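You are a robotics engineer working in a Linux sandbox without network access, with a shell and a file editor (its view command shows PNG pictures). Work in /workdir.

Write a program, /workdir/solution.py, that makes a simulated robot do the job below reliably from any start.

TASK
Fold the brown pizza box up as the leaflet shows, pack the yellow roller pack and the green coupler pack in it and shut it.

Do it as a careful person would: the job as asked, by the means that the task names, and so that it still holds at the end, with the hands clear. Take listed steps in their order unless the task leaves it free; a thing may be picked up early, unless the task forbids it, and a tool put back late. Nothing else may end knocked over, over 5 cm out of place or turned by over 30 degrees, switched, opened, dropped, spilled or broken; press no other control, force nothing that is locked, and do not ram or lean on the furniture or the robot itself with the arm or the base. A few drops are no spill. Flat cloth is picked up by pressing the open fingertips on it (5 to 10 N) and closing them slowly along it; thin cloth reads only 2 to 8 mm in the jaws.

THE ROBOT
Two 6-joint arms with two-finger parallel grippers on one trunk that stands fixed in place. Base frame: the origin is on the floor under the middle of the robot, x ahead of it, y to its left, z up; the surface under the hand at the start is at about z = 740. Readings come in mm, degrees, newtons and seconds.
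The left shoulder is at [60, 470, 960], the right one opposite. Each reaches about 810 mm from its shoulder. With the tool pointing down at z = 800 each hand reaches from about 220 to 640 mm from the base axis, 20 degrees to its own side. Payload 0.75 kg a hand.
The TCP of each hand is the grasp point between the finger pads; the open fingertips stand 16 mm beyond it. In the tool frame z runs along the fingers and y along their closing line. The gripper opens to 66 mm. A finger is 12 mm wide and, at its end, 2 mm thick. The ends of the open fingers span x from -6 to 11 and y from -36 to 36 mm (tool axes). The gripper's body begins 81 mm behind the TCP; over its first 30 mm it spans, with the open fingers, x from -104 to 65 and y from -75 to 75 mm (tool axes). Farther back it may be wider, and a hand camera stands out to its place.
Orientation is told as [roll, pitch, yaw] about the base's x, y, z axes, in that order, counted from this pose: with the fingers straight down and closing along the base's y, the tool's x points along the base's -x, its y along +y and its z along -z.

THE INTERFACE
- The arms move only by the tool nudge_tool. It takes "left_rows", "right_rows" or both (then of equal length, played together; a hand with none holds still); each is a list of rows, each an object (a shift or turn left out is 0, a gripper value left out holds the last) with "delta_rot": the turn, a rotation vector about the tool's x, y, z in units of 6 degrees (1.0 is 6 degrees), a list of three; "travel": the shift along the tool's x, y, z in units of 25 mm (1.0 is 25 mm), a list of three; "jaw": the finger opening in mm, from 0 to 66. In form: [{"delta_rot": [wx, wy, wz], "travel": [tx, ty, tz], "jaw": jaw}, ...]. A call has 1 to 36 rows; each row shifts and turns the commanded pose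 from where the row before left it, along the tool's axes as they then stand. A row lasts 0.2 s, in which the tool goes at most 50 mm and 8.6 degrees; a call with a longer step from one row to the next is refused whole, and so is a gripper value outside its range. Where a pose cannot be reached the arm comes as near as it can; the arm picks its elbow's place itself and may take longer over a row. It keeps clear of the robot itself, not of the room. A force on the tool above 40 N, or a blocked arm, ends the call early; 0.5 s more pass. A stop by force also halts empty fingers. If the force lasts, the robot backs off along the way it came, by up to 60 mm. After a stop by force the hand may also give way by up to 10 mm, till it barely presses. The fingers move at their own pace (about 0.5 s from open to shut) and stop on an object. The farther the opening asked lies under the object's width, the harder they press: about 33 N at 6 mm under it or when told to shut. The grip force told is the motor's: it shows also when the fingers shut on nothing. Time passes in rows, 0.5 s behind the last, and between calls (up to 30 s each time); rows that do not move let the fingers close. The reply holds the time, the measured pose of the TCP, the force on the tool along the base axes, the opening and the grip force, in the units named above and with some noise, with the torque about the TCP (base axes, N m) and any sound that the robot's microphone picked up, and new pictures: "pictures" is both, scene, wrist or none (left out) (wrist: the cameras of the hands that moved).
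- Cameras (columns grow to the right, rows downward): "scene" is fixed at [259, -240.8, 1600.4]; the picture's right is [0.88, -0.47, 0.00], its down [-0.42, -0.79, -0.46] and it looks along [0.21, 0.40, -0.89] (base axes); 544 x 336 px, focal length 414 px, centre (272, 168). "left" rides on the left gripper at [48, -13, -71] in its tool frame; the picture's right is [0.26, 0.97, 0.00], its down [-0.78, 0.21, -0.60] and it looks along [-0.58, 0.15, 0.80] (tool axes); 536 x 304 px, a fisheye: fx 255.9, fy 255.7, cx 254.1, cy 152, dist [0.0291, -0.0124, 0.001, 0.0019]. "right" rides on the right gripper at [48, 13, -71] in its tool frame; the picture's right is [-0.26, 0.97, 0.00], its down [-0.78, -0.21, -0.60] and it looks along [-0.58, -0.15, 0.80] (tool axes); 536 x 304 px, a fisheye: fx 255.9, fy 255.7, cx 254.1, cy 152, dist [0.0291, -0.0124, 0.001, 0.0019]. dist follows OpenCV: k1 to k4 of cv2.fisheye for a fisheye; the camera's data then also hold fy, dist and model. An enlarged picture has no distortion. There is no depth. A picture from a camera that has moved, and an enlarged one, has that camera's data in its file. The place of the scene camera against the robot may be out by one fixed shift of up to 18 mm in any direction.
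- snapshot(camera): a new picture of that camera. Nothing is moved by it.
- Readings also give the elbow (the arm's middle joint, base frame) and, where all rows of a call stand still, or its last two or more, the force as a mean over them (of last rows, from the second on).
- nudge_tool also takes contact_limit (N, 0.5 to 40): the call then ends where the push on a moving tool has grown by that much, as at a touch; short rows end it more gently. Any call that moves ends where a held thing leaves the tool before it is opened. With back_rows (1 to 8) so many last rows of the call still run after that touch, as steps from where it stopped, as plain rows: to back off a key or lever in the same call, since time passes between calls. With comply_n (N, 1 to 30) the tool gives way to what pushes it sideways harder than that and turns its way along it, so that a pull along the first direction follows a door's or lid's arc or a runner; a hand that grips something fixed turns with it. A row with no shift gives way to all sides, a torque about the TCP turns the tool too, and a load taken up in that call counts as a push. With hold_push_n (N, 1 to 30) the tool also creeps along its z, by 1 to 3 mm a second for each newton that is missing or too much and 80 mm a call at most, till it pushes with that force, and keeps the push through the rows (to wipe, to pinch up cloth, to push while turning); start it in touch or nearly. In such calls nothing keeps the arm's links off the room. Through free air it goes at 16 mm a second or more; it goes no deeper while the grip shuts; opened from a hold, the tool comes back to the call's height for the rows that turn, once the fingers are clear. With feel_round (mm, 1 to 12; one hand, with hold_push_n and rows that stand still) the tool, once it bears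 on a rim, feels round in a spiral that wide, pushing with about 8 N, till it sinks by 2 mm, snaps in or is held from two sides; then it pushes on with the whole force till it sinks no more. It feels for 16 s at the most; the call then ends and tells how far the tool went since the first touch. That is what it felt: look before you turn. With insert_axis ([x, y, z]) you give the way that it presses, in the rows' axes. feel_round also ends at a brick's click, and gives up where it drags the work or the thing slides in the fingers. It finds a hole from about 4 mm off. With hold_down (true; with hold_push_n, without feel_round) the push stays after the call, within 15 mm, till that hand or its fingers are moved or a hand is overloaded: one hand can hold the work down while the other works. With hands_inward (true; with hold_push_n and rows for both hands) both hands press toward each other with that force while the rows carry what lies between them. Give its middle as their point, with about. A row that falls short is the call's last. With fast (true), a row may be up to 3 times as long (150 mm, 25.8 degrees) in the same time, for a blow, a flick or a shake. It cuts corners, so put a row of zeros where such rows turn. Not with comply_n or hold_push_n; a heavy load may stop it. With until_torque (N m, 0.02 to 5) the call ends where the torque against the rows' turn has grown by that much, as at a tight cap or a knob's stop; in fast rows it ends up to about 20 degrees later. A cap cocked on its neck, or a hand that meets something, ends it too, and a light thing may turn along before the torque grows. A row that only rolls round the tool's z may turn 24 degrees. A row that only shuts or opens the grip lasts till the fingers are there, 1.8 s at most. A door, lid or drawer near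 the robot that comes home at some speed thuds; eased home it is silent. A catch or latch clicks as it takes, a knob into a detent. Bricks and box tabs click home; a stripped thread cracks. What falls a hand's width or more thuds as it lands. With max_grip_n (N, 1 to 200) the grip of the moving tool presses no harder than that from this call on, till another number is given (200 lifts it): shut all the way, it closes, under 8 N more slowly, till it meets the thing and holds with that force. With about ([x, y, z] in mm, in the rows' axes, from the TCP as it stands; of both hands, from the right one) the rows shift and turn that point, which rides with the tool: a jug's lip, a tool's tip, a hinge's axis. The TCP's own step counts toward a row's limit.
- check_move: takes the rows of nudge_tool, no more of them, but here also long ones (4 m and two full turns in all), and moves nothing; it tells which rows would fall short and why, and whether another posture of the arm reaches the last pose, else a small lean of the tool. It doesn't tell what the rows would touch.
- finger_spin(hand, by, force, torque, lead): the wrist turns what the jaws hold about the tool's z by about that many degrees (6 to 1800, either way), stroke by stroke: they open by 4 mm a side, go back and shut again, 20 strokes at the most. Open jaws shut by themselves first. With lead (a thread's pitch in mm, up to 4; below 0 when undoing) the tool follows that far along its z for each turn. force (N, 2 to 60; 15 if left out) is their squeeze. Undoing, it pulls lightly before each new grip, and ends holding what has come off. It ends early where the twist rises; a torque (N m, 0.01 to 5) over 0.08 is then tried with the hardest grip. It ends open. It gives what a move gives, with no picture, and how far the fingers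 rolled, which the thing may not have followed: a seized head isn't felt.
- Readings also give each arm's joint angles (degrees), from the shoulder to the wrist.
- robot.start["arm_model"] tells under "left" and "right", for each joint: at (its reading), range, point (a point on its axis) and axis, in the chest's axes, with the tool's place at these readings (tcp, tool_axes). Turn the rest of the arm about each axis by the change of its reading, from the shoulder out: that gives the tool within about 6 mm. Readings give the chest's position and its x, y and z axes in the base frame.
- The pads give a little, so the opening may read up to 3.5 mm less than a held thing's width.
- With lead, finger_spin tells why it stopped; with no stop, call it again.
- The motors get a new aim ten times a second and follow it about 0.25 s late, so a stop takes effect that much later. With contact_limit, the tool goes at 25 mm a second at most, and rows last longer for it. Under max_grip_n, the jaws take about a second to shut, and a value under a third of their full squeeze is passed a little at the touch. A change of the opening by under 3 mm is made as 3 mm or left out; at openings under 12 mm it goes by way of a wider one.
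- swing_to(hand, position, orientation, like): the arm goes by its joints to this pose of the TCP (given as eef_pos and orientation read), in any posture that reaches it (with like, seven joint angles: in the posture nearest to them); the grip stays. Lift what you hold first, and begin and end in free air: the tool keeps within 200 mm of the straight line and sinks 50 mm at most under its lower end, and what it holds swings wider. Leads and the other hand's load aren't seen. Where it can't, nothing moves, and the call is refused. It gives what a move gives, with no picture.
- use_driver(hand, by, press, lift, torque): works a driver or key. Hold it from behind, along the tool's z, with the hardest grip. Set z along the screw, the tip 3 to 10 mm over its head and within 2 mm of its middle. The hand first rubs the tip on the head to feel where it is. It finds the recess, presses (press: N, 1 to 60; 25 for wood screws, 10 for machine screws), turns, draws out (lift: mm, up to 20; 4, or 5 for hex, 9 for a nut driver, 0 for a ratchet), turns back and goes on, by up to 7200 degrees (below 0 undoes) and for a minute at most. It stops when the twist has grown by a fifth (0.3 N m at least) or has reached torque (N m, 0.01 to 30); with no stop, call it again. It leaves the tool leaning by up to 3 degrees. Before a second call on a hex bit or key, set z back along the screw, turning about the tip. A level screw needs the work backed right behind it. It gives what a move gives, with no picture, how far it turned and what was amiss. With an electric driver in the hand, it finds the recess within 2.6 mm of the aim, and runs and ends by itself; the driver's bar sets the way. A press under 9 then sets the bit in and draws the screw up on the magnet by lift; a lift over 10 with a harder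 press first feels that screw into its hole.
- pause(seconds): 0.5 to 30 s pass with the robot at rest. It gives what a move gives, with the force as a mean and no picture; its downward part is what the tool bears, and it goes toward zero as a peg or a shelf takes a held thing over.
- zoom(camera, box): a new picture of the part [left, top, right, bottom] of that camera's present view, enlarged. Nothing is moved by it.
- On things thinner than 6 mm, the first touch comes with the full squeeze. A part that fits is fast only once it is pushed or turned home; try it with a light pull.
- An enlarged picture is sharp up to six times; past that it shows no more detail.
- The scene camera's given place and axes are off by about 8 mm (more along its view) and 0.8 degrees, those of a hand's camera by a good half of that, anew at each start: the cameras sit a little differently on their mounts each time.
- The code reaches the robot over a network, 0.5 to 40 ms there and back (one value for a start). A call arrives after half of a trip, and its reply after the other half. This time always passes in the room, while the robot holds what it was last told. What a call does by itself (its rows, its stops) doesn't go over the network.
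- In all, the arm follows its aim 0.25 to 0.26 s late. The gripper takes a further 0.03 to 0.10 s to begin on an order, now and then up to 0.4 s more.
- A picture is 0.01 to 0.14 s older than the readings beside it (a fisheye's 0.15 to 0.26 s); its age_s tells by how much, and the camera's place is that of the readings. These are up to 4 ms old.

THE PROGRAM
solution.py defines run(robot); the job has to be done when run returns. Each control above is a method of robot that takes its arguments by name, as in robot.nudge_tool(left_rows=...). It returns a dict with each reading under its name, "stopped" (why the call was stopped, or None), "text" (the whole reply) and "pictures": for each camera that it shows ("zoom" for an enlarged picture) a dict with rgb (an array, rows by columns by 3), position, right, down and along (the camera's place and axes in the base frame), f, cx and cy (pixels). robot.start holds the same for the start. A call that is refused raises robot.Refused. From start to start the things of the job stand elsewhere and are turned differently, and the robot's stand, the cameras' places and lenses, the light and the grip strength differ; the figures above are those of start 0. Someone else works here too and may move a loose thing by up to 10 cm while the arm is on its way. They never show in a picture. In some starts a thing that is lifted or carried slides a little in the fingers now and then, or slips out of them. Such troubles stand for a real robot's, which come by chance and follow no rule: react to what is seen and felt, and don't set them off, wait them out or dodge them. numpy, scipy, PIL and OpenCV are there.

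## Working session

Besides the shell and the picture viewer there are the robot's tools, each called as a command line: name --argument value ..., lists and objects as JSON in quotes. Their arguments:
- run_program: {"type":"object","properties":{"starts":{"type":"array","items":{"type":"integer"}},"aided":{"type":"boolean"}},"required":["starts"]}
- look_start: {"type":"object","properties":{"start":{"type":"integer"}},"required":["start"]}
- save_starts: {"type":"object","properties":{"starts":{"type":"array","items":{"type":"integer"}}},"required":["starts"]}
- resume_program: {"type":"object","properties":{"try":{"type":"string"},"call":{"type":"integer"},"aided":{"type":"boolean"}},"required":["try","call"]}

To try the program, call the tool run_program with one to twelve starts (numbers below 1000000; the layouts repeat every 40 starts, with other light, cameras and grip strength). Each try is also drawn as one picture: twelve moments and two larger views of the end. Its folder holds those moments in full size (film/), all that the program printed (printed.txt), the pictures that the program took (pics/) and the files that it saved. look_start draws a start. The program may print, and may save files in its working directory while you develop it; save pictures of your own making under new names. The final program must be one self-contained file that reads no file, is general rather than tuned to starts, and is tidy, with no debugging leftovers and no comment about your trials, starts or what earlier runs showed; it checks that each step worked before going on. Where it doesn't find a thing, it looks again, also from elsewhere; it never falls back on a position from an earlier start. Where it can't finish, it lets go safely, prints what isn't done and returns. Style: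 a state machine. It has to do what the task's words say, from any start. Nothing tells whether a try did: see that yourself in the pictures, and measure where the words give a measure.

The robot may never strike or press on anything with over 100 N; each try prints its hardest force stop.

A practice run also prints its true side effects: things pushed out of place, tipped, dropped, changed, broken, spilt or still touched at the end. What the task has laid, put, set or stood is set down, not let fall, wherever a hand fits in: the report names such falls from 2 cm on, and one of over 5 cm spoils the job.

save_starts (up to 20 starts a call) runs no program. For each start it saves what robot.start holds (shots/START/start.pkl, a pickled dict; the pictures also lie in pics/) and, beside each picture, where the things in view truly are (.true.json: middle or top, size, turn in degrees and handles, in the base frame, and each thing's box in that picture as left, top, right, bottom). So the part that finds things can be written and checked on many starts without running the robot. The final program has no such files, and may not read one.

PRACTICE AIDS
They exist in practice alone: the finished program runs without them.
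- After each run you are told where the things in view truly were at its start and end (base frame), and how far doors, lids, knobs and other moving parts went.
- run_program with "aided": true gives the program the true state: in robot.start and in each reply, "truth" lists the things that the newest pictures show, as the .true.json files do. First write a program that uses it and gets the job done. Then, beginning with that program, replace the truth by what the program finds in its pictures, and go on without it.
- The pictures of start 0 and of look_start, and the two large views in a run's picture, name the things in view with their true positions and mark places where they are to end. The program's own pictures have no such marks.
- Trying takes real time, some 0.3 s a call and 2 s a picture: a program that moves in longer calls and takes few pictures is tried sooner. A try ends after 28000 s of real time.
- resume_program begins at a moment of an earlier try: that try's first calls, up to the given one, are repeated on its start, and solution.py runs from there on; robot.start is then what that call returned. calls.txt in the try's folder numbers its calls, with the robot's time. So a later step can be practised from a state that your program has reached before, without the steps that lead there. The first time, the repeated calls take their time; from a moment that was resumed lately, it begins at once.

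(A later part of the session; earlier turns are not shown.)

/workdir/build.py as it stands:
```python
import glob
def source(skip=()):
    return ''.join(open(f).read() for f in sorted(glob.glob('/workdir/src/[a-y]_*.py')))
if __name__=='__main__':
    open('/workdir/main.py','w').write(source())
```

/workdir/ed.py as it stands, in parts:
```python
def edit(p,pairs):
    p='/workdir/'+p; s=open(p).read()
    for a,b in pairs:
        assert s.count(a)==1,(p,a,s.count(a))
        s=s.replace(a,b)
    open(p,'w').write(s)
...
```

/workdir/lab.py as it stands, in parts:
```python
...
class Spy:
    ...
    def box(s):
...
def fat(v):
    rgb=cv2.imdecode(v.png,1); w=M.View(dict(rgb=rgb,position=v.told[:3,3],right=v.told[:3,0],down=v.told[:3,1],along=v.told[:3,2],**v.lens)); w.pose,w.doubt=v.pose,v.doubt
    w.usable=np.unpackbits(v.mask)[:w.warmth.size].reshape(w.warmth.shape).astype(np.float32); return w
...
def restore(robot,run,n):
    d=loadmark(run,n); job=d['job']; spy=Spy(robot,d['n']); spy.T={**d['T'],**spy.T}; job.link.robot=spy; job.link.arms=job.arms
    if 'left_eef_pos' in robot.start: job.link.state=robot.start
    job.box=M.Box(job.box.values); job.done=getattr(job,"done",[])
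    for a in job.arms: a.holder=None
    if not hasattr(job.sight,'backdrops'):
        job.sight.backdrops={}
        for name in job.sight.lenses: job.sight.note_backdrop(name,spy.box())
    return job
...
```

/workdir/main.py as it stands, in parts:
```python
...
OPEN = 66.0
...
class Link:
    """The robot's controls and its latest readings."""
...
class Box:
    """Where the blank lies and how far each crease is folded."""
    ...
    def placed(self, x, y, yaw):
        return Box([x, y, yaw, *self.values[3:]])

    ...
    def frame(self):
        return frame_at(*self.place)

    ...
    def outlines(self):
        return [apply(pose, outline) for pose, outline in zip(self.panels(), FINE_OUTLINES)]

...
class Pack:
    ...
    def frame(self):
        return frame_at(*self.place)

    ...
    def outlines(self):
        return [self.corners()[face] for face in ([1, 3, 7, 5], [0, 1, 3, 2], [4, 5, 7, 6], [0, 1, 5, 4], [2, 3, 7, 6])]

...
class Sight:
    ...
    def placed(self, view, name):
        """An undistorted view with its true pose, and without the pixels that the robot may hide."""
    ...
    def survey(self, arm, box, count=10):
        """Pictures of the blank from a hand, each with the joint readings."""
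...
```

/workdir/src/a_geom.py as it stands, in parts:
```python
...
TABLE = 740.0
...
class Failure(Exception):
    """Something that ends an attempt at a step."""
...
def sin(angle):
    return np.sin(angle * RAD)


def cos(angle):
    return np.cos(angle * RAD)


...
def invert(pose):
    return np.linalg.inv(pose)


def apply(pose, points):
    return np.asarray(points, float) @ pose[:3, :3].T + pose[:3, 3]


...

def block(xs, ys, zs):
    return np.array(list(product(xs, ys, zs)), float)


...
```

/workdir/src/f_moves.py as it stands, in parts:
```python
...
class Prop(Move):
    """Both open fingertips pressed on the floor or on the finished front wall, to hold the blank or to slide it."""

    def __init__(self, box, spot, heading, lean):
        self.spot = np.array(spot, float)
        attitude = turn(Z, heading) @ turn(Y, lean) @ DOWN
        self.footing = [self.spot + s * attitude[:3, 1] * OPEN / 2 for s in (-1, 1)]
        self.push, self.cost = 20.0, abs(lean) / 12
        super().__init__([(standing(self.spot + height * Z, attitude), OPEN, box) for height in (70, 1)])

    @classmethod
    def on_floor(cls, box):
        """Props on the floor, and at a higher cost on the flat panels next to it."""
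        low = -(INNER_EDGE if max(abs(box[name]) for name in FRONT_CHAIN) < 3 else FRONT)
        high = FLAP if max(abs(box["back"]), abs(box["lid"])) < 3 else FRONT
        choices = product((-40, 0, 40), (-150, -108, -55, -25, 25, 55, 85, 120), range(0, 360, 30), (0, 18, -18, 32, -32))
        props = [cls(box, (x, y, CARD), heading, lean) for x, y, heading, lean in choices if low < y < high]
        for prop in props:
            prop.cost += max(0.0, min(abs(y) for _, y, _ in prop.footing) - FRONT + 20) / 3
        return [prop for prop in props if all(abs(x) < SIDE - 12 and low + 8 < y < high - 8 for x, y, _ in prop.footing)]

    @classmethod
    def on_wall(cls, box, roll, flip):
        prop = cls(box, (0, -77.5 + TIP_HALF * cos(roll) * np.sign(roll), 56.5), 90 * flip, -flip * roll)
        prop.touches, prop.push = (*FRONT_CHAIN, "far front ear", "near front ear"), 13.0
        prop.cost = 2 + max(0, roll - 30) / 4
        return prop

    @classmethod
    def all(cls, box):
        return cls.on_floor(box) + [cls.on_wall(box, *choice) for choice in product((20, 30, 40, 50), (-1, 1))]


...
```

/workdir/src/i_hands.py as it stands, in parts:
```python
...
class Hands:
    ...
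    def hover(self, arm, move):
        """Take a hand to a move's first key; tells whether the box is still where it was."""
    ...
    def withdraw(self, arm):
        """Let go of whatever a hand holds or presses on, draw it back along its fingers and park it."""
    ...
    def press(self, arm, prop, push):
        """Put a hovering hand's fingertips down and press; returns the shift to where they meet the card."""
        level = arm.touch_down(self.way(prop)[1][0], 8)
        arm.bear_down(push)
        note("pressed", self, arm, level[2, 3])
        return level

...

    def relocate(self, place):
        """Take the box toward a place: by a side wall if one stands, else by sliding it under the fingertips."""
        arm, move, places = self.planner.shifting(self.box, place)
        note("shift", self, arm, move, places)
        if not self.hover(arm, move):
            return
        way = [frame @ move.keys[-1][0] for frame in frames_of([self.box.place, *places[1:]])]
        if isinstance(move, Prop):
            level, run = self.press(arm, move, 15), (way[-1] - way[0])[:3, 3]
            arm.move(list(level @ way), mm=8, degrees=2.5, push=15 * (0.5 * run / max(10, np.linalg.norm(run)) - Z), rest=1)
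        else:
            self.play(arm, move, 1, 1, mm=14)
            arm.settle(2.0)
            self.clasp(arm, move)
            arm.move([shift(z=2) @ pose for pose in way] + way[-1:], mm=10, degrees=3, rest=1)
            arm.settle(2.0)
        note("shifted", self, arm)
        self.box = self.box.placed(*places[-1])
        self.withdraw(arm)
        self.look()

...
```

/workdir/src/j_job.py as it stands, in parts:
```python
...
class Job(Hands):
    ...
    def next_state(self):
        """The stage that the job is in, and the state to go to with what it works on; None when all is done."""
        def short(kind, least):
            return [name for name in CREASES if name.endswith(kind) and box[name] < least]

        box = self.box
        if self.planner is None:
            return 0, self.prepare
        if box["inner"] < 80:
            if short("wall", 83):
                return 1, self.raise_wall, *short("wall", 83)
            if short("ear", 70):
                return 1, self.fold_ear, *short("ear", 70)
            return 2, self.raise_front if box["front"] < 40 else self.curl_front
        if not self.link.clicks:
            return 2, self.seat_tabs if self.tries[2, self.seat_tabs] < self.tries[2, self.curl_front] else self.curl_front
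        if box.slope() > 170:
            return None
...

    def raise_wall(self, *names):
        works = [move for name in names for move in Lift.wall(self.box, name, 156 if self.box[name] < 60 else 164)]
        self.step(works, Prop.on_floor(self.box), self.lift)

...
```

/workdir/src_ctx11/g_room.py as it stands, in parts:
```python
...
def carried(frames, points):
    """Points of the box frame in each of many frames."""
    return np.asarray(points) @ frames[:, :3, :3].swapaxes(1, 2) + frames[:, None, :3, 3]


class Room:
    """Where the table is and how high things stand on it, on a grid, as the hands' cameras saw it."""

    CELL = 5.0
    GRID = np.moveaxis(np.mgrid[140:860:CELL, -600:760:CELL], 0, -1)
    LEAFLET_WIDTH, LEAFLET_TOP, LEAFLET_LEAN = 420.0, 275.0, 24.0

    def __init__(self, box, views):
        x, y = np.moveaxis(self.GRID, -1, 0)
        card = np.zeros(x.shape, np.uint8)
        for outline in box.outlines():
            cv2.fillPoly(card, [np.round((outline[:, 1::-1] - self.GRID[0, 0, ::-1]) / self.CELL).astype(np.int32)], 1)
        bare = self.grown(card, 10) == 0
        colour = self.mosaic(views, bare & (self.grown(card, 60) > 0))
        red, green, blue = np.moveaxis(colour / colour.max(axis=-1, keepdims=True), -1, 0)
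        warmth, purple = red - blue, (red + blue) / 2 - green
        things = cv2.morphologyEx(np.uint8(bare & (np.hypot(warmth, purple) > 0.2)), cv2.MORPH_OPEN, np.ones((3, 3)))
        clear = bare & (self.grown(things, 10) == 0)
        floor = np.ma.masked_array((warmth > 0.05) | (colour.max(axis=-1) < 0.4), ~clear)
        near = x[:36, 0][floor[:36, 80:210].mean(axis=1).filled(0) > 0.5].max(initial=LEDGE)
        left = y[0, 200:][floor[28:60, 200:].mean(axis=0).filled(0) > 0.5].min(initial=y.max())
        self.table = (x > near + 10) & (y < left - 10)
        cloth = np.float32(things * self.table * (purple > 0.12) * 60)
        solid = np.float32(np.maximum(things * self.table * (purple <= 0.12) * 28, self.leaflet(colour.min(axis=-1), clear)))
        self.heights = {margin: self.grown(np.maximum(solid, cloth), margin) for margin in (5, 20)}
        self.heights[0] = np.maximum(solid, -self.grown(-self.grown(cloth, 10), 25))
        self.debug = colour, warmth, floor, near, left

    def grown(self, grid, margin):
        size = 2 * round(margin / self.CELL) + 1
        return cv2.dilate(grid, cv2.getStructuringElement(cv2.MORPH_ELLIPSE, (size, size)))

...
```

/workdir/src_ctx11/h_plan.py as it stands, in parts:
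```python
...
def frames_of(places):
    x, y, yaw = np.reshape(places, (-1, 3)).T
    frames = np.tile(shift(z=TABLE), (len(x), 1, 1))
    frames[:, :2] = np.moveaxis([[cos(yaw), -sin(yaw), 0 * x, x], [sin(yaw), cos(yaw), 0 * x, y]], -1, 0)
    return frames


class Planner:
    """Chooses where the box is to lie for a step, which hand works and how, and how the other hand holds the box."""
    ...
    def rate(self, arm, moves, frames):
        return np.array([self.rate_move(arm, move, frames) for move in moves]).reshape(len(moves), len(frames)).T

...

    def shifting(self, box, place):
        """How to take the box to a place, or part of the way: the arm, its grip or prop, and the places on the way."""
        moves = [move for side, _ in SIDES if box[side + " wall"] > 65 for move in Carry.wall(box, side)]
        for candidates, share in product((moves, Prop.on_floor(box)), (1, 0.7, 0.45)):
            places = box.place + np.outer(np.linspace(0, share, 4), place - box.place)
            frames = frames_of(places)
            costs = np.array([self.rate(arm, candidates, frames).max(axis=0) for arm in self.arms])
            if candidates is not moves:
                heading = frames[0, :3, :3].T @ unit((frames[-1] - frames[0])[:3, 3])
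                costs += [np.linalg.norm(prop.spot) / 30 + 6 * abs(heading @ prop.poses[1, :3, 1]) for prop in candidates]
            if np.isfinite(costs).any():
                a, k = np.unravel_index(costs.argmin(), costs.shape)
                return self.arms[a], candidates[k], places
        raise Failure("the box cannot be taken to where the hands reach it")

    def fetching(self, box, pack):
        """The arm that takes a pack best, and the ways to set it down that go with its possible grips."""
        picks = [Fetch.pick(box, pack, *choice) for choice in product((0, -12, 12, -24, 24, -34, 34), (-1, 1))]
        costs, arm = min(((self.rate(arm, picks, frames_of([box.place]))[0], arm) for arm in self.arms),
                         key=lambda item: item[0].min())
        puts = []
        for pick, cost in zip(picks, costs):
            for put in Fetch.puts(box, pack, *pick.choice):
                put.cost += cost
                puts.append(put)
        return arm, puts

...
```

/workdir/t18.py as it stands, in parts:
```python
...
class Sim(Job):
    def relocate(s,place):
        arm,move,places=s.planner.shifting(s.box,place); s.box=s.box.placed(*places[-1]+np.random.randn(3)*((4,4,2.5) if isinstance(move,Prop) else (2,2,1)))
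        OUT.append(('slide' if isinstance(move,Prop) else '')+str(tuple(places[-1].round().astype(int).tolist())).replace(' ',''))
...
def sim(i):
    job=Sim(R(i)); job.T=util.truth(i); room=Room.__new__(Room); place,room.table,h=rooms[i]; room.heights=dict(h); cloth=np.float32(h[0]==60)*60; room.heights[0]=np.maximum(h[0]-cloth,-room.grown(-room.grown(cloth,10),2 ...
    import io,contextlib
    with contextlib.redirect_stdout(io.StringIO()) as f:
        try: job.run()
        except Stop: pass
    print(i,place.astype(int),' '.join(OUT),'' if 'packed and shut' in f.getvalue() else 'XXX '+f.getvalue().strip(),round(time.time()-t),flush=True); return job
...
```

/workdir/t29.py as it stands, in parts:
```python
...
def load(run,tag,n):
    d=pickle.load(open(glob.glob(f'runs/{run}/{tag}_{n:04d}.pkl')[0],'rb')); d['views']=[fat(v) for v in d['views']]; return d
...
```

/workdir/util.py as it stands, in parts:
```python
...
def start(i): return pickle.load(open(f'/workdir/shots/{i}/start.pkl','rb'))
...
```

View /workdir/view/m.png

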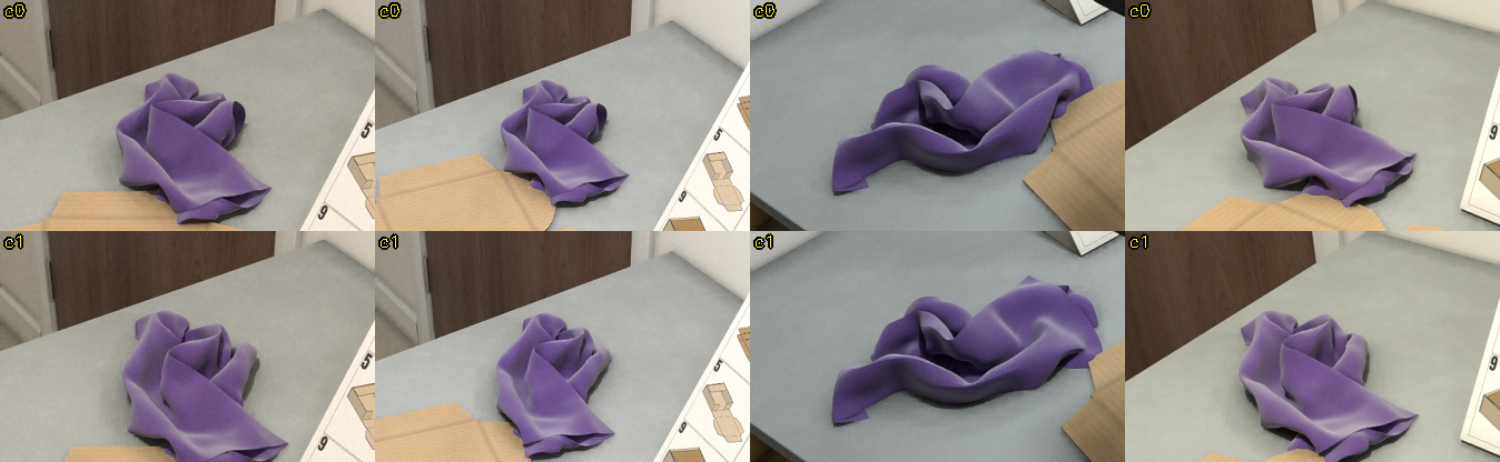

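```bash
cd /workdir && python3 - <<'EOF'
from ed import *
edit('src/g_room.py',[
('''        cloth = np.float32(things * self.table * (purple > 0.12) * 60)
''','''        cloth = cv2.morphologyEx(np.float32(self.table * (purple > 0.12) * self.CLOTH), cv2.MORPH_OPEN, np.ones((3, 3)))
        self.cloth = self.GRID[cloth > 0]
        self.snag = self.GRID[(cloth > 0) & (self.grown(card, 10) > 0)]     # where the cloth lies on or at the card
'''),
('''    CELL = 5.0
''','''    CELL, CLOTH = 5.0, 60.0
'''),
])
edit('src/f_moves.py',[
('''    def __init__(self, box, spot, heading, lean):
        self.spot = np.array(spot, float)''','''    def __init__(self, box, spot, heading, lean, gap=OPEN):
        self.spot = np.array(spot, float)'''),
('attitude[:3, 1] * OPEN / 2 for s in (-1, 1)]','attitude[:3, 1] * gap / 2 for s in (-1, 1)]'),
('attitude), OPEN, box) for height in (70, 1)])','attitude), gap, box) for height in (70, 1)])'),
('''    @classmethod
    def all(cls, box):
        return cls.on_floor(box)''','''    @classmethod
    def on_cloth(cls, box, cloth, snag):
        """Props on a cloth, given as points of the box frame, close to where it is caught on the card."""
        props = []
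        for spot in cloth[np.linalg.norm(cloth - snag, axis=1) < 45][::2]:
            for choice in product(range(0, 360, 30), (0, 18, -18)):
                prop = cls(box, spot, *choice, gap=30.0)
                prop.lowest, prop.cost = Room.CLOTH, prop.cost + np.linalg.norm(spot - snag)
                if all(distances(prop.footing, box.cloud) > 13) and all(distances(prop.footing, cloth) < 4):
                    props.append(prop)
        return props

    @classmethod
    def all(cls, box):
        return cls.on_floor(box)'''),
])
edit('src/a_geom.py',[('''def block(xs''','''def distances(points, others):
    """From each point to the nearest of some others."""
    return np.linalg.norm(np.asarray(points)[:, None] - others, axis=2).min(axis=1)


def block(xs''')])
edit('src/h_plan.py',[
('def shifting(self, box, place):','def shifting(self, box, place, arms):'),
('.max(axis=0) for arm in self.arms])','.max(axis=0) for arm in arms])'),
('return self.arms[a], candidates[k], places','return arms[a], candidates[k], places'),
('''    def fetching(self''','''    def freeing(self, box, pinner):
        """The prop with which an arm pins the cloth that is caught on the blank, and where to pull the blank to."""
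        cloth, snag = (np.c_[cells, np.full(len(cells), TABLE + 2)] for cells in (self.room.cloth, self.room.snag))
        props = Prop.on_cloth(box, apply(invert(box.frame()), cloth), apply(invert(box.frame()), snag.mean(axis=0)))
        costs = self.rate(pinner, props, frames_of([box.place]))[0]
        places = self.places(box, box.place + [(75 * cos(a), 75 * sin(a), 0) for a in range(0, 360, 15)])[0][1:]
        if not np.isfinite(costs).any() or not len(places):
            raise Failure("the blank cannot be drawn out of the cloth")
        gaps = [distances(cloth, outline).min() for outline in carried(frames_of(places), box.skeleton)]
        return props[costs.argmin()], places[np.argmax(gaps + np.minimum(places[:, 0] - 330, 0) / 3)]

    def fetching(self'''),
])
edit('src/i_hands.py',[
('def relocate(self, place):','def relocate(self, place, arms=None):'),
('self.planner.shifting(self.box, place)','self.planner.shifting(self.box, place, arms or self.arms)'),
])
edit('src/j_job.py',[
('''        if box["inner"] < 80:
''','''        if len(self.planner.room.snag) and self.tries[0, self.free_blank] < 3:
            return 0, self.free_blank
        if box["inner"] < 80:
'''),
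('''    def raise_wall(self''','''    def free_blank(self):
        """Pin down the cloth that lies at the blank and draw the blank away; then the table is mapped anew."""
        left, right = self.arms
        pin, place = self.planner.freeing(self.box, left)
        if self.hover(left, pin):
            self.press(left, pin, 15)
            self.relocate(place, [right])
            self.withdraw(left)
        self.planner = None

    def raise_wall(self'''),
])
EOF
sed -i 's/s.planner.shifting(s.box,place)/s.planner.shifting(s.box,place,s.arms)/; s/room.heights=dict(h);/room.heights=dict(h); room.snag=[];/' t18.py
sed -i 's/job.done=getattr(job,"done",\[\])/job.done=getattr(job,"done",[]); job.planner.room.snag=getattr(job.planner.room,"snag",[])/' lab.py
cat > t34.py <<'EOF'
from lab import *
import util
class R:
    Refused=KeyError
    def __init__(s,i): s.start=util.start(i)
ims=[]
for f in sorted(glob.glob('runs/080*/survey.pkl')+glob.glob('runs/079_start[37]*/survey.pkl')):
    i=int(f.split('start')[1].split('/')[0]); vals,V=pickle.load(open(f,'rb')); b=Box(vals); room=Room(b,[fat(v) for v in V]); t=time.time()
    im=np.ascontiguousarray(np.clip(room.debug[0][...,::-1]*150,0,255).astype(np.uint8)); im=cv2.resize(im,None,fx=3,fy=3); px=lambda p:tuple(((np.asarray(p)[1::-1]-Room.GRID[0,0,::-1])/5*3+1).astype(int).tolist())
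    for p in room.snag: cv2.circle(im,px(p),1,(0,0,255))
    print(i,len(room.cloth),len(room.snag),end=' ')
    if len(room.snag):
        link=Link(R(i)); pl=Planner(link.arms,room); pin,place=pl.freeing(b,link.arms[0]); print(round(pin.cost),b.place,place,round(time.time()-t,1),end='')
        for p in pin.footing: cv2.circle(im,px(apply(b.frame(),p)),3,(0,255,255),-1)
        for o in b.placed(*place).outlines(): cv2.polylines(im,[np.array([px(p) for p in o])],True,(255,80,0))
    print(); ims.append(im[:330,270:750])
cv2.imwrite('view/m.png',np.vstack([np.hstack(ims[:3]),np.hstack(ims[3:])]))
EOF
python3 t34.py
```

```text
33 1470 0 
7 1670 0 
10 1579 29 9 [395.8  97.5 -13.3] [323.4  78.1 -13.3] 1.9
16 1715 99 Traceback (most recent call last):
  File "/workdir/t34.py", line 13, in <module>
    link=Link(R(i)); pl=Planner(link.arms,room); pin,place=pl.freeing(b,link.arms[0]); print(round(pin.cost),b.place,place,round(time.time()-t,1),end='')
                                                           ~~~~~~~~~~^^^^^^^^^^^^^^^^
  File "/workdir/main.py", line 1828, in freeing
    raise Failure("the blank cannot be drawn out of the cloth")
main.Failure: the blank cannot be drawn out of the cloth
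```

View /workdir/view/m.png

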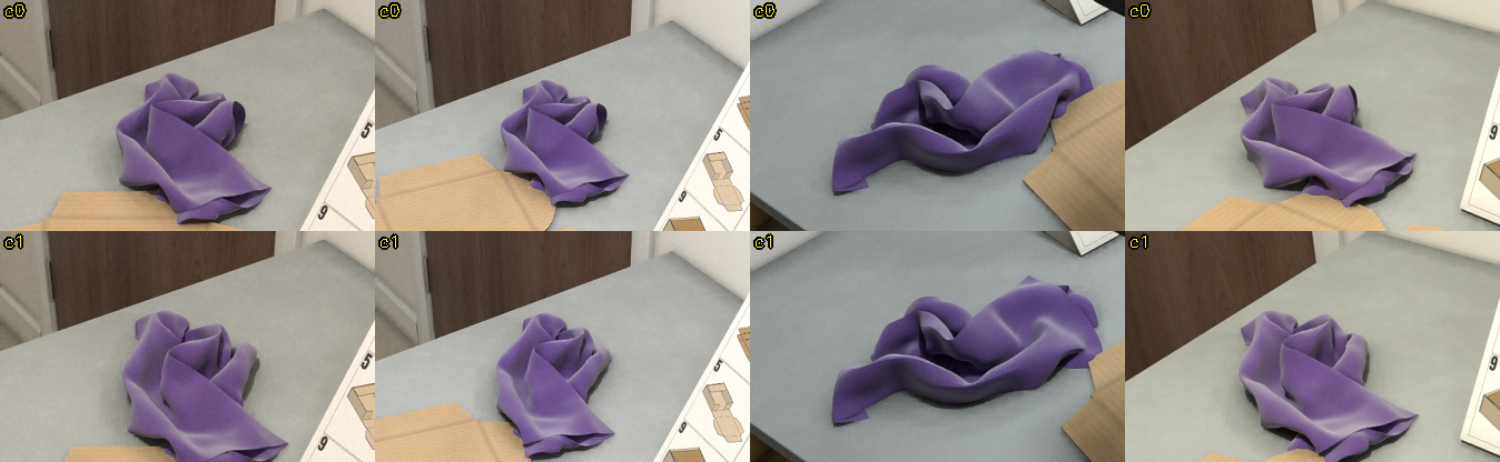

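```bash
cd /workdir && ls && wc -l src/* && cat solution.py && cat t34.py && cat lab.py
```

```text
__pycache__
body2.pkl
build.py
cal6.pkl
cal6b.pkl
dev.py
ed.py
fitlib.py
kin.py
lab.py
log.txt
main.py
mont.py
o1.txt
o_all.txt
pics
rooms.pkl
runs
shots
solution.py
src
src_ctx10
src_ctx11
src_ctx8
src_ctx9
src_old
start0
steps.py
steps_old.py
t1.py
t10.py
t11.py
t12.py
t13.py
t14.py
t15.py
t16.py
t17.py
t18.py
t19.py
t2.py
t20.py
t21.py
t22.py
t23.py
t24.py
t24b.py
t25.py
t26.py
t27.py
t28.py
t29.py
t3.py
t30.py
t31.py
t32.py
t33.py
t34.py
t4.py
t5.py
t6.py
t7.py
t8.py
t9.py
top.txt
util.py
view
   100 src/a_geom.py
   323 src/b_arm.py
   191 src/c_card.py
   270 src/d_see.py
   236 src/e_sight.py
   492 src/f_moves.py
    90 src/g_room.py
   171 src/h_plan.py
   365 src/i_hands.py
   174 src/j_job.py
  2412 total
import sys; sys.path.insert(0,'/workdir')
from lab import *
def cloth(robot):
    job=Job(Spy(robot)); job.prepare(); mark(job); room=job.planner.room; c=Room.GRID[room.heights[5]==60]; c=c[np.linalg.norm(c-np.median(c,axis=0),axis=1)<130]
    pts=np.c_[c,np.full(len(c),TABLE+20)]
    def pic(n): cv2.imwrite(n,job.sight.close_up('scene',pts,25).rgb[...,::-1].astype(np.uint8))
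    pic('c0.png'); b=job.box; best=(-1,)
    for a in range(0,360,15):
        p=b.place+(60*cos(a),60*sin(a),0); P=apply(b.placed(*p).frame(),b.skeleton)
        if not (room.at(room.heights[0],P)==28).any(): best=max(best,(np.linalg.norm(c[:,None]-P[:,:2],axis=2).min(),a,p.tolist()))
    log('go',b.place,best); job.relocate(np.array(best[2])); pic('c1.png'); log(job.link.robot.angles()); mark(job)
def run(robot):
    if robot.start['time']<1: guard(cloth,robot)
    else: go(robot,*which(robot,[('079_start14',428),('079_start14',486)]),verbose=True,override=False,stop=lambda job,name: name=='raise_lid' or max(job.tries.values())>2)
from lab import *
import util
class R:
    Refused=KeyError
    def __init__(s,i): s.start=util.start(i)
ims=[]
for f in sorted(glob.glob('runs/080*/survey.pkl')+glob.glob('runs/079_start[37]*/survey.pkl')):
    i=int(f.split('start')[1].split('/')[0]); vals,V=pickle.load(open(f,'rb')); b=Box(vals); room=Room(b,[fat(v) for v in V]); t=time.time()
    im=np.ascontiguousarray(np.clip(room.debug[0][...,::-1]*150,0,255).astype(np.uint8)); im=cv2.resize(im,None,fx=3,fy=3); px=lambda p:tuple(((np.asarray(p)[1::-1]-Room.GRID[0,0,::-1])/5*3+1).astype(int).tolist())
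    for p in room.snag: cv2.circle(im,px(p),1,(0,0,255))
    print(i,len(room.cloth),len(room.snag),end=' ')
    if len(room.snag):
        link=Link(R(i)); pl=Planner(link.arms,room); pin,place=pl.freeing(b,link.arms[0]); print(round(pin.cost),b.place,place,round(time.time()-t,1),end='')
        for p in pin.footing: cv2.circle(im,px(apply(b.frame(),p)),3,(0,255,255),-1)
        for o in b.placed(*place).outlines(): cv2.polylines(im,[np.array([px(p) for p in o])],True,(255,80,0))
    print(); ims.append(im[:330,270:750])
cv2.imwrite('view/m.png',np.vstack([np.hstack(ims[:3]),np.hstack(ims[3:])]))
"""development wrapper: logging, truth, checkpoints"""
import sys, os, pickle, time, traceback, glob, gzip
sys.path.insert(0,'/workdir')
import numpy as np, cv2
import build
open('/workdir/main.py','w').write(build.source()) if open('/workdir/main.py').read()!=build.source() else None
import main as M
from main import *
np.set_printoptions(precision=1,suppress=True,linewidth=220)
F=None; OPT=dict(peek=False,override=True,stop=None,verbose=True)
def log(*a):
    global F
    if F is None: F=open('log.txt','w')
    print(*[round(float(x),1) if isinstance(x,(float,np.floating)) else x for x in a],file=F,flush=True)
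def short(n):
    n=n.replace('brown pizza box','').strip().replace('left','near').replace('right','far').replace(' side',' wall').replace('lid wing','wing')
    return {'':'box','front wall':'front','wall top':'top','inner wall':'inner','back wall':'back','lid flap':'flap'}.get(n,n)
def abbr(k): return ''.join(w[0] for w in k.split()).upper()+('g' if 'wing' in k else '') if ' ' in k else k
class Spy:
    def __init__(s,robot,n=0):
        s.r=robot; s.start=robot.start; s.Refused=robot.Refused; s.n=n; s.T={}; s.fresh={}; s.time=robot.start.get('time',0); s.note(robot.start); s.t0=time.time()
    def note(s,r):
        if r.get('truth'):
            s.fresh={short(t['name']):t for t in r['truth']}; s.T.update(s.fresh)
            for k in s.fresh: s.T[k]['seen']=s.n
        s.time=r.get('time',s.time)
    def __getattr__(s,name):
        f=getattr(s.r,name)
        def g(**k):
            r=f(**k); s.n+=1; s.note(r)
            extra=[l for l in r['text'].split('\n') if l and not l.startswith(('left_','right_','chest','time','left joints','right joints','stops so far'))]
            if extra and name not in('zoom','snapshot'): log('  !',s.n,name,' | '.join(extra)[:260])
            return r
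        return g
    def box(s):
        b=M.Box(); t=s.T['box']; nom={'near wall':(-91.5,0),'far wall':(91.5,0),'back':(0,81.6),'front':(0,-81.6)}
        nm=[k for k in nom if k in s.T and s.T[k]['seen']>=t['seen']-2]
        A=np.array([(0,0)]+[nom[k] for k in nm],float); B=np.array([t['centre'][:2]]+[s.T[k]['pivot'][:2] for k in nm])
        yaw=np.angle(np.sum(((B-B.mean(0))@[1,1j])*((A-A.mean(0))@[1,1j]).conj()))/M.RAD if len(nm)>1 else t['yaw']
        b.values[:2]=B.mean(0)-M.turn(M.Z,yaw)[:2,:2]@A.mean(0); b.values[2]=yaw
        for k in M.CREASES:
            if k in s.T: b.values[b.NAMES.index(k)]=s.T[k]['now']
        return b
    def angles(s,names=None): return ' '.join(f"{abbr(k)}={s.T[k]['now']:.0f}{'?'*(s.T[k]['seen']<s.n-3)}" for k in names or M.CREASES if k in s.T and (names or abs(s.T[k]['now'])>1.5))+(f" tilt={s.T['box']['tilt']}" if s.T.get('box',{}).get('tilt') else '')
def slim(view):
    v=M.View.__new__(M.View); v.__dict__.update({k:x for k,x in view.__dict__.items() if k in('lens','told','pose','doubt')}); v.png=cv2.imencode('.png',view.rgb.astype(np.uint8))[1]; v.mask=np.packbits(view.usable>0.5); return v
def fat(v):
    rgb=cv2.imdecode(v.png,1); w=M.View(dict(rgb=rgb,position=v.told[:3,3],right=v.told[:3,0],down=v.told[:3,1],along=v.told[:3,2],**v.lens)); w.pose,w.doubt=v.pose,v.doubt
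    w.usable=np.unpackbits(v.mask)[:w.warmth.size].reshape(w.warmth.shape).astype(np.float32); return w
def mark(job):
    spy=job.link.robot; job.link.robot=None; st=job.link.state; job.link.state={k:v for k,v in st.items() if k!='pictures'}; tries=job.tries; job.tries=M.Counter(); done=job.done; job.done=[]
    pickle.dump(dict(job=job,n=spy.n,T=spy.T),gzip.open(f'mark_{spy.n}.pkl','wb',1))
    job.link.robot=spy; job.link.state=st; job.tries=tries; job.done=done
def loadmark(run,n): return pickle.load(gzip.open(glob.glob(f'/workdir/runs/{run}'+('' if run[-1]=='/' else '*/')+f'mark_{n}.pkl')[0],'rb'))
def restore(robot,run,n):
    d=loadmark(run,n); job=d['job']; spy=Spy(robot,d['n']); spy.T={**d['T'],**spy.T}; job.link.robot=spy; job.link.arms=job.arms
    if 'left_eef_pos' in robot.start: job.link.state=robot.start
    job.box=M.Box(job.box.values); job.done=getattr(job,"done",[]); job.planner.room.snag=getattr(job.planner.room,"snag",[])
    for a in job.arms: a.holder=None
    if not hasattr(job.sight,'backdrops'):
        job.sight.backdrops={}
        for name in job.sight.lenses: job.sight.note_backdrop(name,spy.box())
    return job
def overlay(view,things,name=None):
    im=np.ascontiguousarray(view.rgb[...,::-1].astype(np.uint8)); im[view.usable<0.5,2]=90
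    for thing,c in zip(things if isinstance(things,list) else [things],((255,80,0),(0,0,255))):
        for o in thing.outlines(): cv2.polylines(im,[np.round(np.clip(view.project(o)-0.5,-2000,2000)*16).astype(np.int32)],True,c,1,cv2.LINE_AA,4)
    if name: cv2.imwrite(name+'.png',im)
    return im
def guard(f,*a):
    try: f(*a)
    except Exception: log(traceback.format_exc()); print('FAILED',traceback.format_exc()[-300:])
def describe(m):
    p=m.keys[1][0]; return f"{type(m).__name__} {','.join(map(abbr,m.creases))} tip{apply(p,tip()).round().astype(int)} z{(p[:3,2]*10).round().astype(int)} y{(p[:3,1]*10).round().astype(int)}"
class Stop(BaseException): pass
WATCH=[None]; HELD=[None,None]
def note(tag,job,*a):
    if tag=='plan':
        b=a[0]
        if len(b)>1: WATCH[0]=list(dict.fromkeys(tuple(b[3].creases)+tuple(t for t in b[3].touches if t in CREASES)+(('back','lid') if 'lid' in b[3].touches or 'flap' in b[3].touches else ())))
        log('plan',b[0],*([b[1],b[2].name,describe(b[3]),'crowd',b[3].crowding,'hold',describe(b[4])[5:] if b[4] else None] if len(b)>1 else [])); return
    if tag=='route':
        best=max(t[0] for t in a[1])
        if best<min(a[0],8): log('  tight route',job.name,a[0],[round(t[0]) for t in a[1]])
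        return
    spy=job.link.robot; aided='box' in spy.T
    if tag=='state':
        name=a[0][1].__name__; log('==',spy.n,name,*map(abbr,a[0][2:]),'t',round(spy.time),round(time.time()-spy.t0))
        if job.planner: mark(job)
        if OPT['stop'] and OPT['stop'](job,name): raise Stop
    elif tag=='trouble': log('TROUBLE',a[0])
    elif tag=='prepared':
        log('prepared',job.box.place,'err',job.box.place-spy.box().place if aided else '',a[0],a[1]); pickle.dump((job.box.values,[slim(v) for s in a[2].values() for _,v in s]),open('survey.pkl','wb'))
    elif tag=='look':
        views,fit,before,outcome,creases,reach=a; n0=spy.n-3
        for k in creases if aided else ():
            if k not in spy.T or spy.T[k]['seen']<=n0:
                b=spy.box().folded({c:job.box[c] for c in creases}); job.sight.close_up('scene',b.outlines()[list(PANELS).index(k)],4)
        tb=spy.box() if aided else None
        pickle.dump(dict(views=[slim(v) for v in views],before=before.values,outcome=outcome and outcome.values,creases=creases,reach=reach,est=job.box.values,true=tb and tb.values,fresh=[k for k in spy.T if spy.T[k]['seen']>n0]),open(f'look_{spy.n:04d}.pkl','wb'))
        est=' '.join(f"{abbr(k)}={job.box[k]:.0f}±{d:.1f}" for k,d in track.doubts.items() if k in M.CREASES)
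        log(' ',spy.n,'look',job.box.place,*(['err',job.box.place-tb.place] if aided else []),'fit',fit,est,*(['|',' '.join(f"{abbr(k)}={tb[k]:.0f}{'?'*(spy.T.get(k,{}).get('seen',0)<=n0)}" for k in creases)] if aided and creases else []))
        if aided and OPT['override']:
            bad=[k for k in creases if abs(job.box[k]-tb[k])>6 and spy.T.get(k,{}).get('seen',0)>n0]
            if bad or job.box.distance(tb)>12: log('OVERRIDE',bad); job.box=Box(np.r_[tb.place if job.box.distance(tb)>8 else job.box.place,job.box.folded({k:tb[k] for k in bad}).values[3:]])
    elif tag=='shift': log('shift',a[0].name,describe(a[1]),a[2][0],'->',a[2][-1])
    elif tag in('search','inspect'):
        t=spy.T.get(a[0].name); log(' ',spy.n,tag,a[0].place,round(a[1],2),*([t['centre'],t['yaw'],t['foot_top_z'][0],t['tilt']] if t else []))
        pickle.dump(dict(views=[slim(v) for v in a[2]],name=a[0].name,est=a[0].place,true=t,greys=job.sight.greys),open(f'{tag}_{spy.n:04d}.pkl','wb'))
    else:
        arm=a[0]; P=M.invert(job.box.frame())@arm.pose(); rest=list(a[1:])
        if rest and isinstance(rest[0],Move): rest[:2]=[[round(rest[0].keys[rest[1]][2][n]) for n in WATCH[0] or ()]]
        peek=OPT['peek'] is True or OPT['peek'] and tag in OPT['peek']
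        if not OPT['verbose'] and not peek and tag in('insist','play','closing') and np.linalg.norm(arm.force())<30: return
        if peek: v=job.sight.close_up('scene',np.vstack([M.apply(arm.pose(),[[0,0,0]]),M.apply(job.box.frame(),[[0,0,0]])]),40); cv2.imwrite(f'pk{spy.n:04d}.png',v.rgb[...,::-1].astype(np.uint8))
        if arm.holder:
            h=arm.holder; D=h.pose()@M.invert(HELD[0]); rest+=['held',job.box.frame()[:3,:3].T@(apply(h.pose(),tip())-apply(HELD[0],tip())),round(np.arctan2(D[1,0],D[0,0])/RAD,1)]
            if peek and aided: tb=spy.box(); rest+=['true',job.box.frame()[:2,:2].T@(tb.place-HELD[1].place)[:2],round(tb.place[2]-HELD[1].place[2],1)]
        if OPT.get('joints'):
            q=arm.inverse(arm.reading()); r2=lambda v: str(np.round(v,2).tolist())
            rest+=['\n          F',arm.force()@job.box.frame()[:3,:3],'cmd-read+sag',r2(arm.inverse(arm.command)-q+sag(q)),'fric',r2(friction(q)),'drag',arm.drag,'aim-j',r2(arm.aim-arm.joints()),'trim',r2(arm.trim),'load',arm.load[:3]@job.box.frame()[:3,:3]]
            OPT['joints']-=1
            if not OPT['joints']: log('    ',spy.n,tag,*rest); os._exit(0) if 0 else None
        if tag=='pressed':
            HELD[:]=arm.pose(),spy.box() if aided else None; q=arm.inverse(arm.reading()); L=arm.leverage(q)
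            rest+=['F',arm.force(),'K',-np.linalg.solve(L,(arm.inverse(arm.command)-q)*STIFFNESS)[:3],'sag',-np.linalg.solve(L,sag(q)*STIFFNESS)[:3]]
        log('    ',spy.n,tag,arm.name[0],'e',np.round((P-M.invert(job.box.frame())@arm.goal())[:3,3]).astype(int),'g',round(arm.gap(),1),'F',round(np.linalg.norm(arm.force())),*rest,*(['|',spy.angles(WATCH[0])] if peek and aided else []))
M.note=note
REC=[]; _send=M.Link.send
def send(s,targets,**o):
    before={a:a.inverse(a.reading()) for a in targets[0]}
    _send(s,targets,**o)
    for a in targets[0]: REC.append((s.robot.n,a.side,a.inverse(a.command),a.inverse(a.reading()),before[a],a.drag.copy(),a.load.copy(),a.aim.copy(),a.trim.copy(),np.r_[a.force(),np.array(s.state[a.name+'_moment'])*1000],len(targets),a.jaw))
M.Link.send=send
def go(robot,run=None,n=None,**opt):
    OPT.update(opt)
    def body():
        job=restore(robot,run,n) if run else Job(Spy(robot))
        try: job.run()
        except Stop: log('stopped')
        pickle.dump(REC,open('rec.pkl','wb'))
        log('END',job.link.robot.n,job.link.robot.angles(),'t',round(job.link.robot.time),round(time.time()-job.link.robot.t0))
    guard(body)
def which(robot,cands):
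    for run,n in cands:
        t=float([l for l in open(f'/workdir/runs/{run}/calls.txt') if l.startswith(f'{n} ')][0].split()[1])
        if abs(t-robot.start['time'])<6: return run+'/',n
    raise KeyError(robot.start['time'])
```

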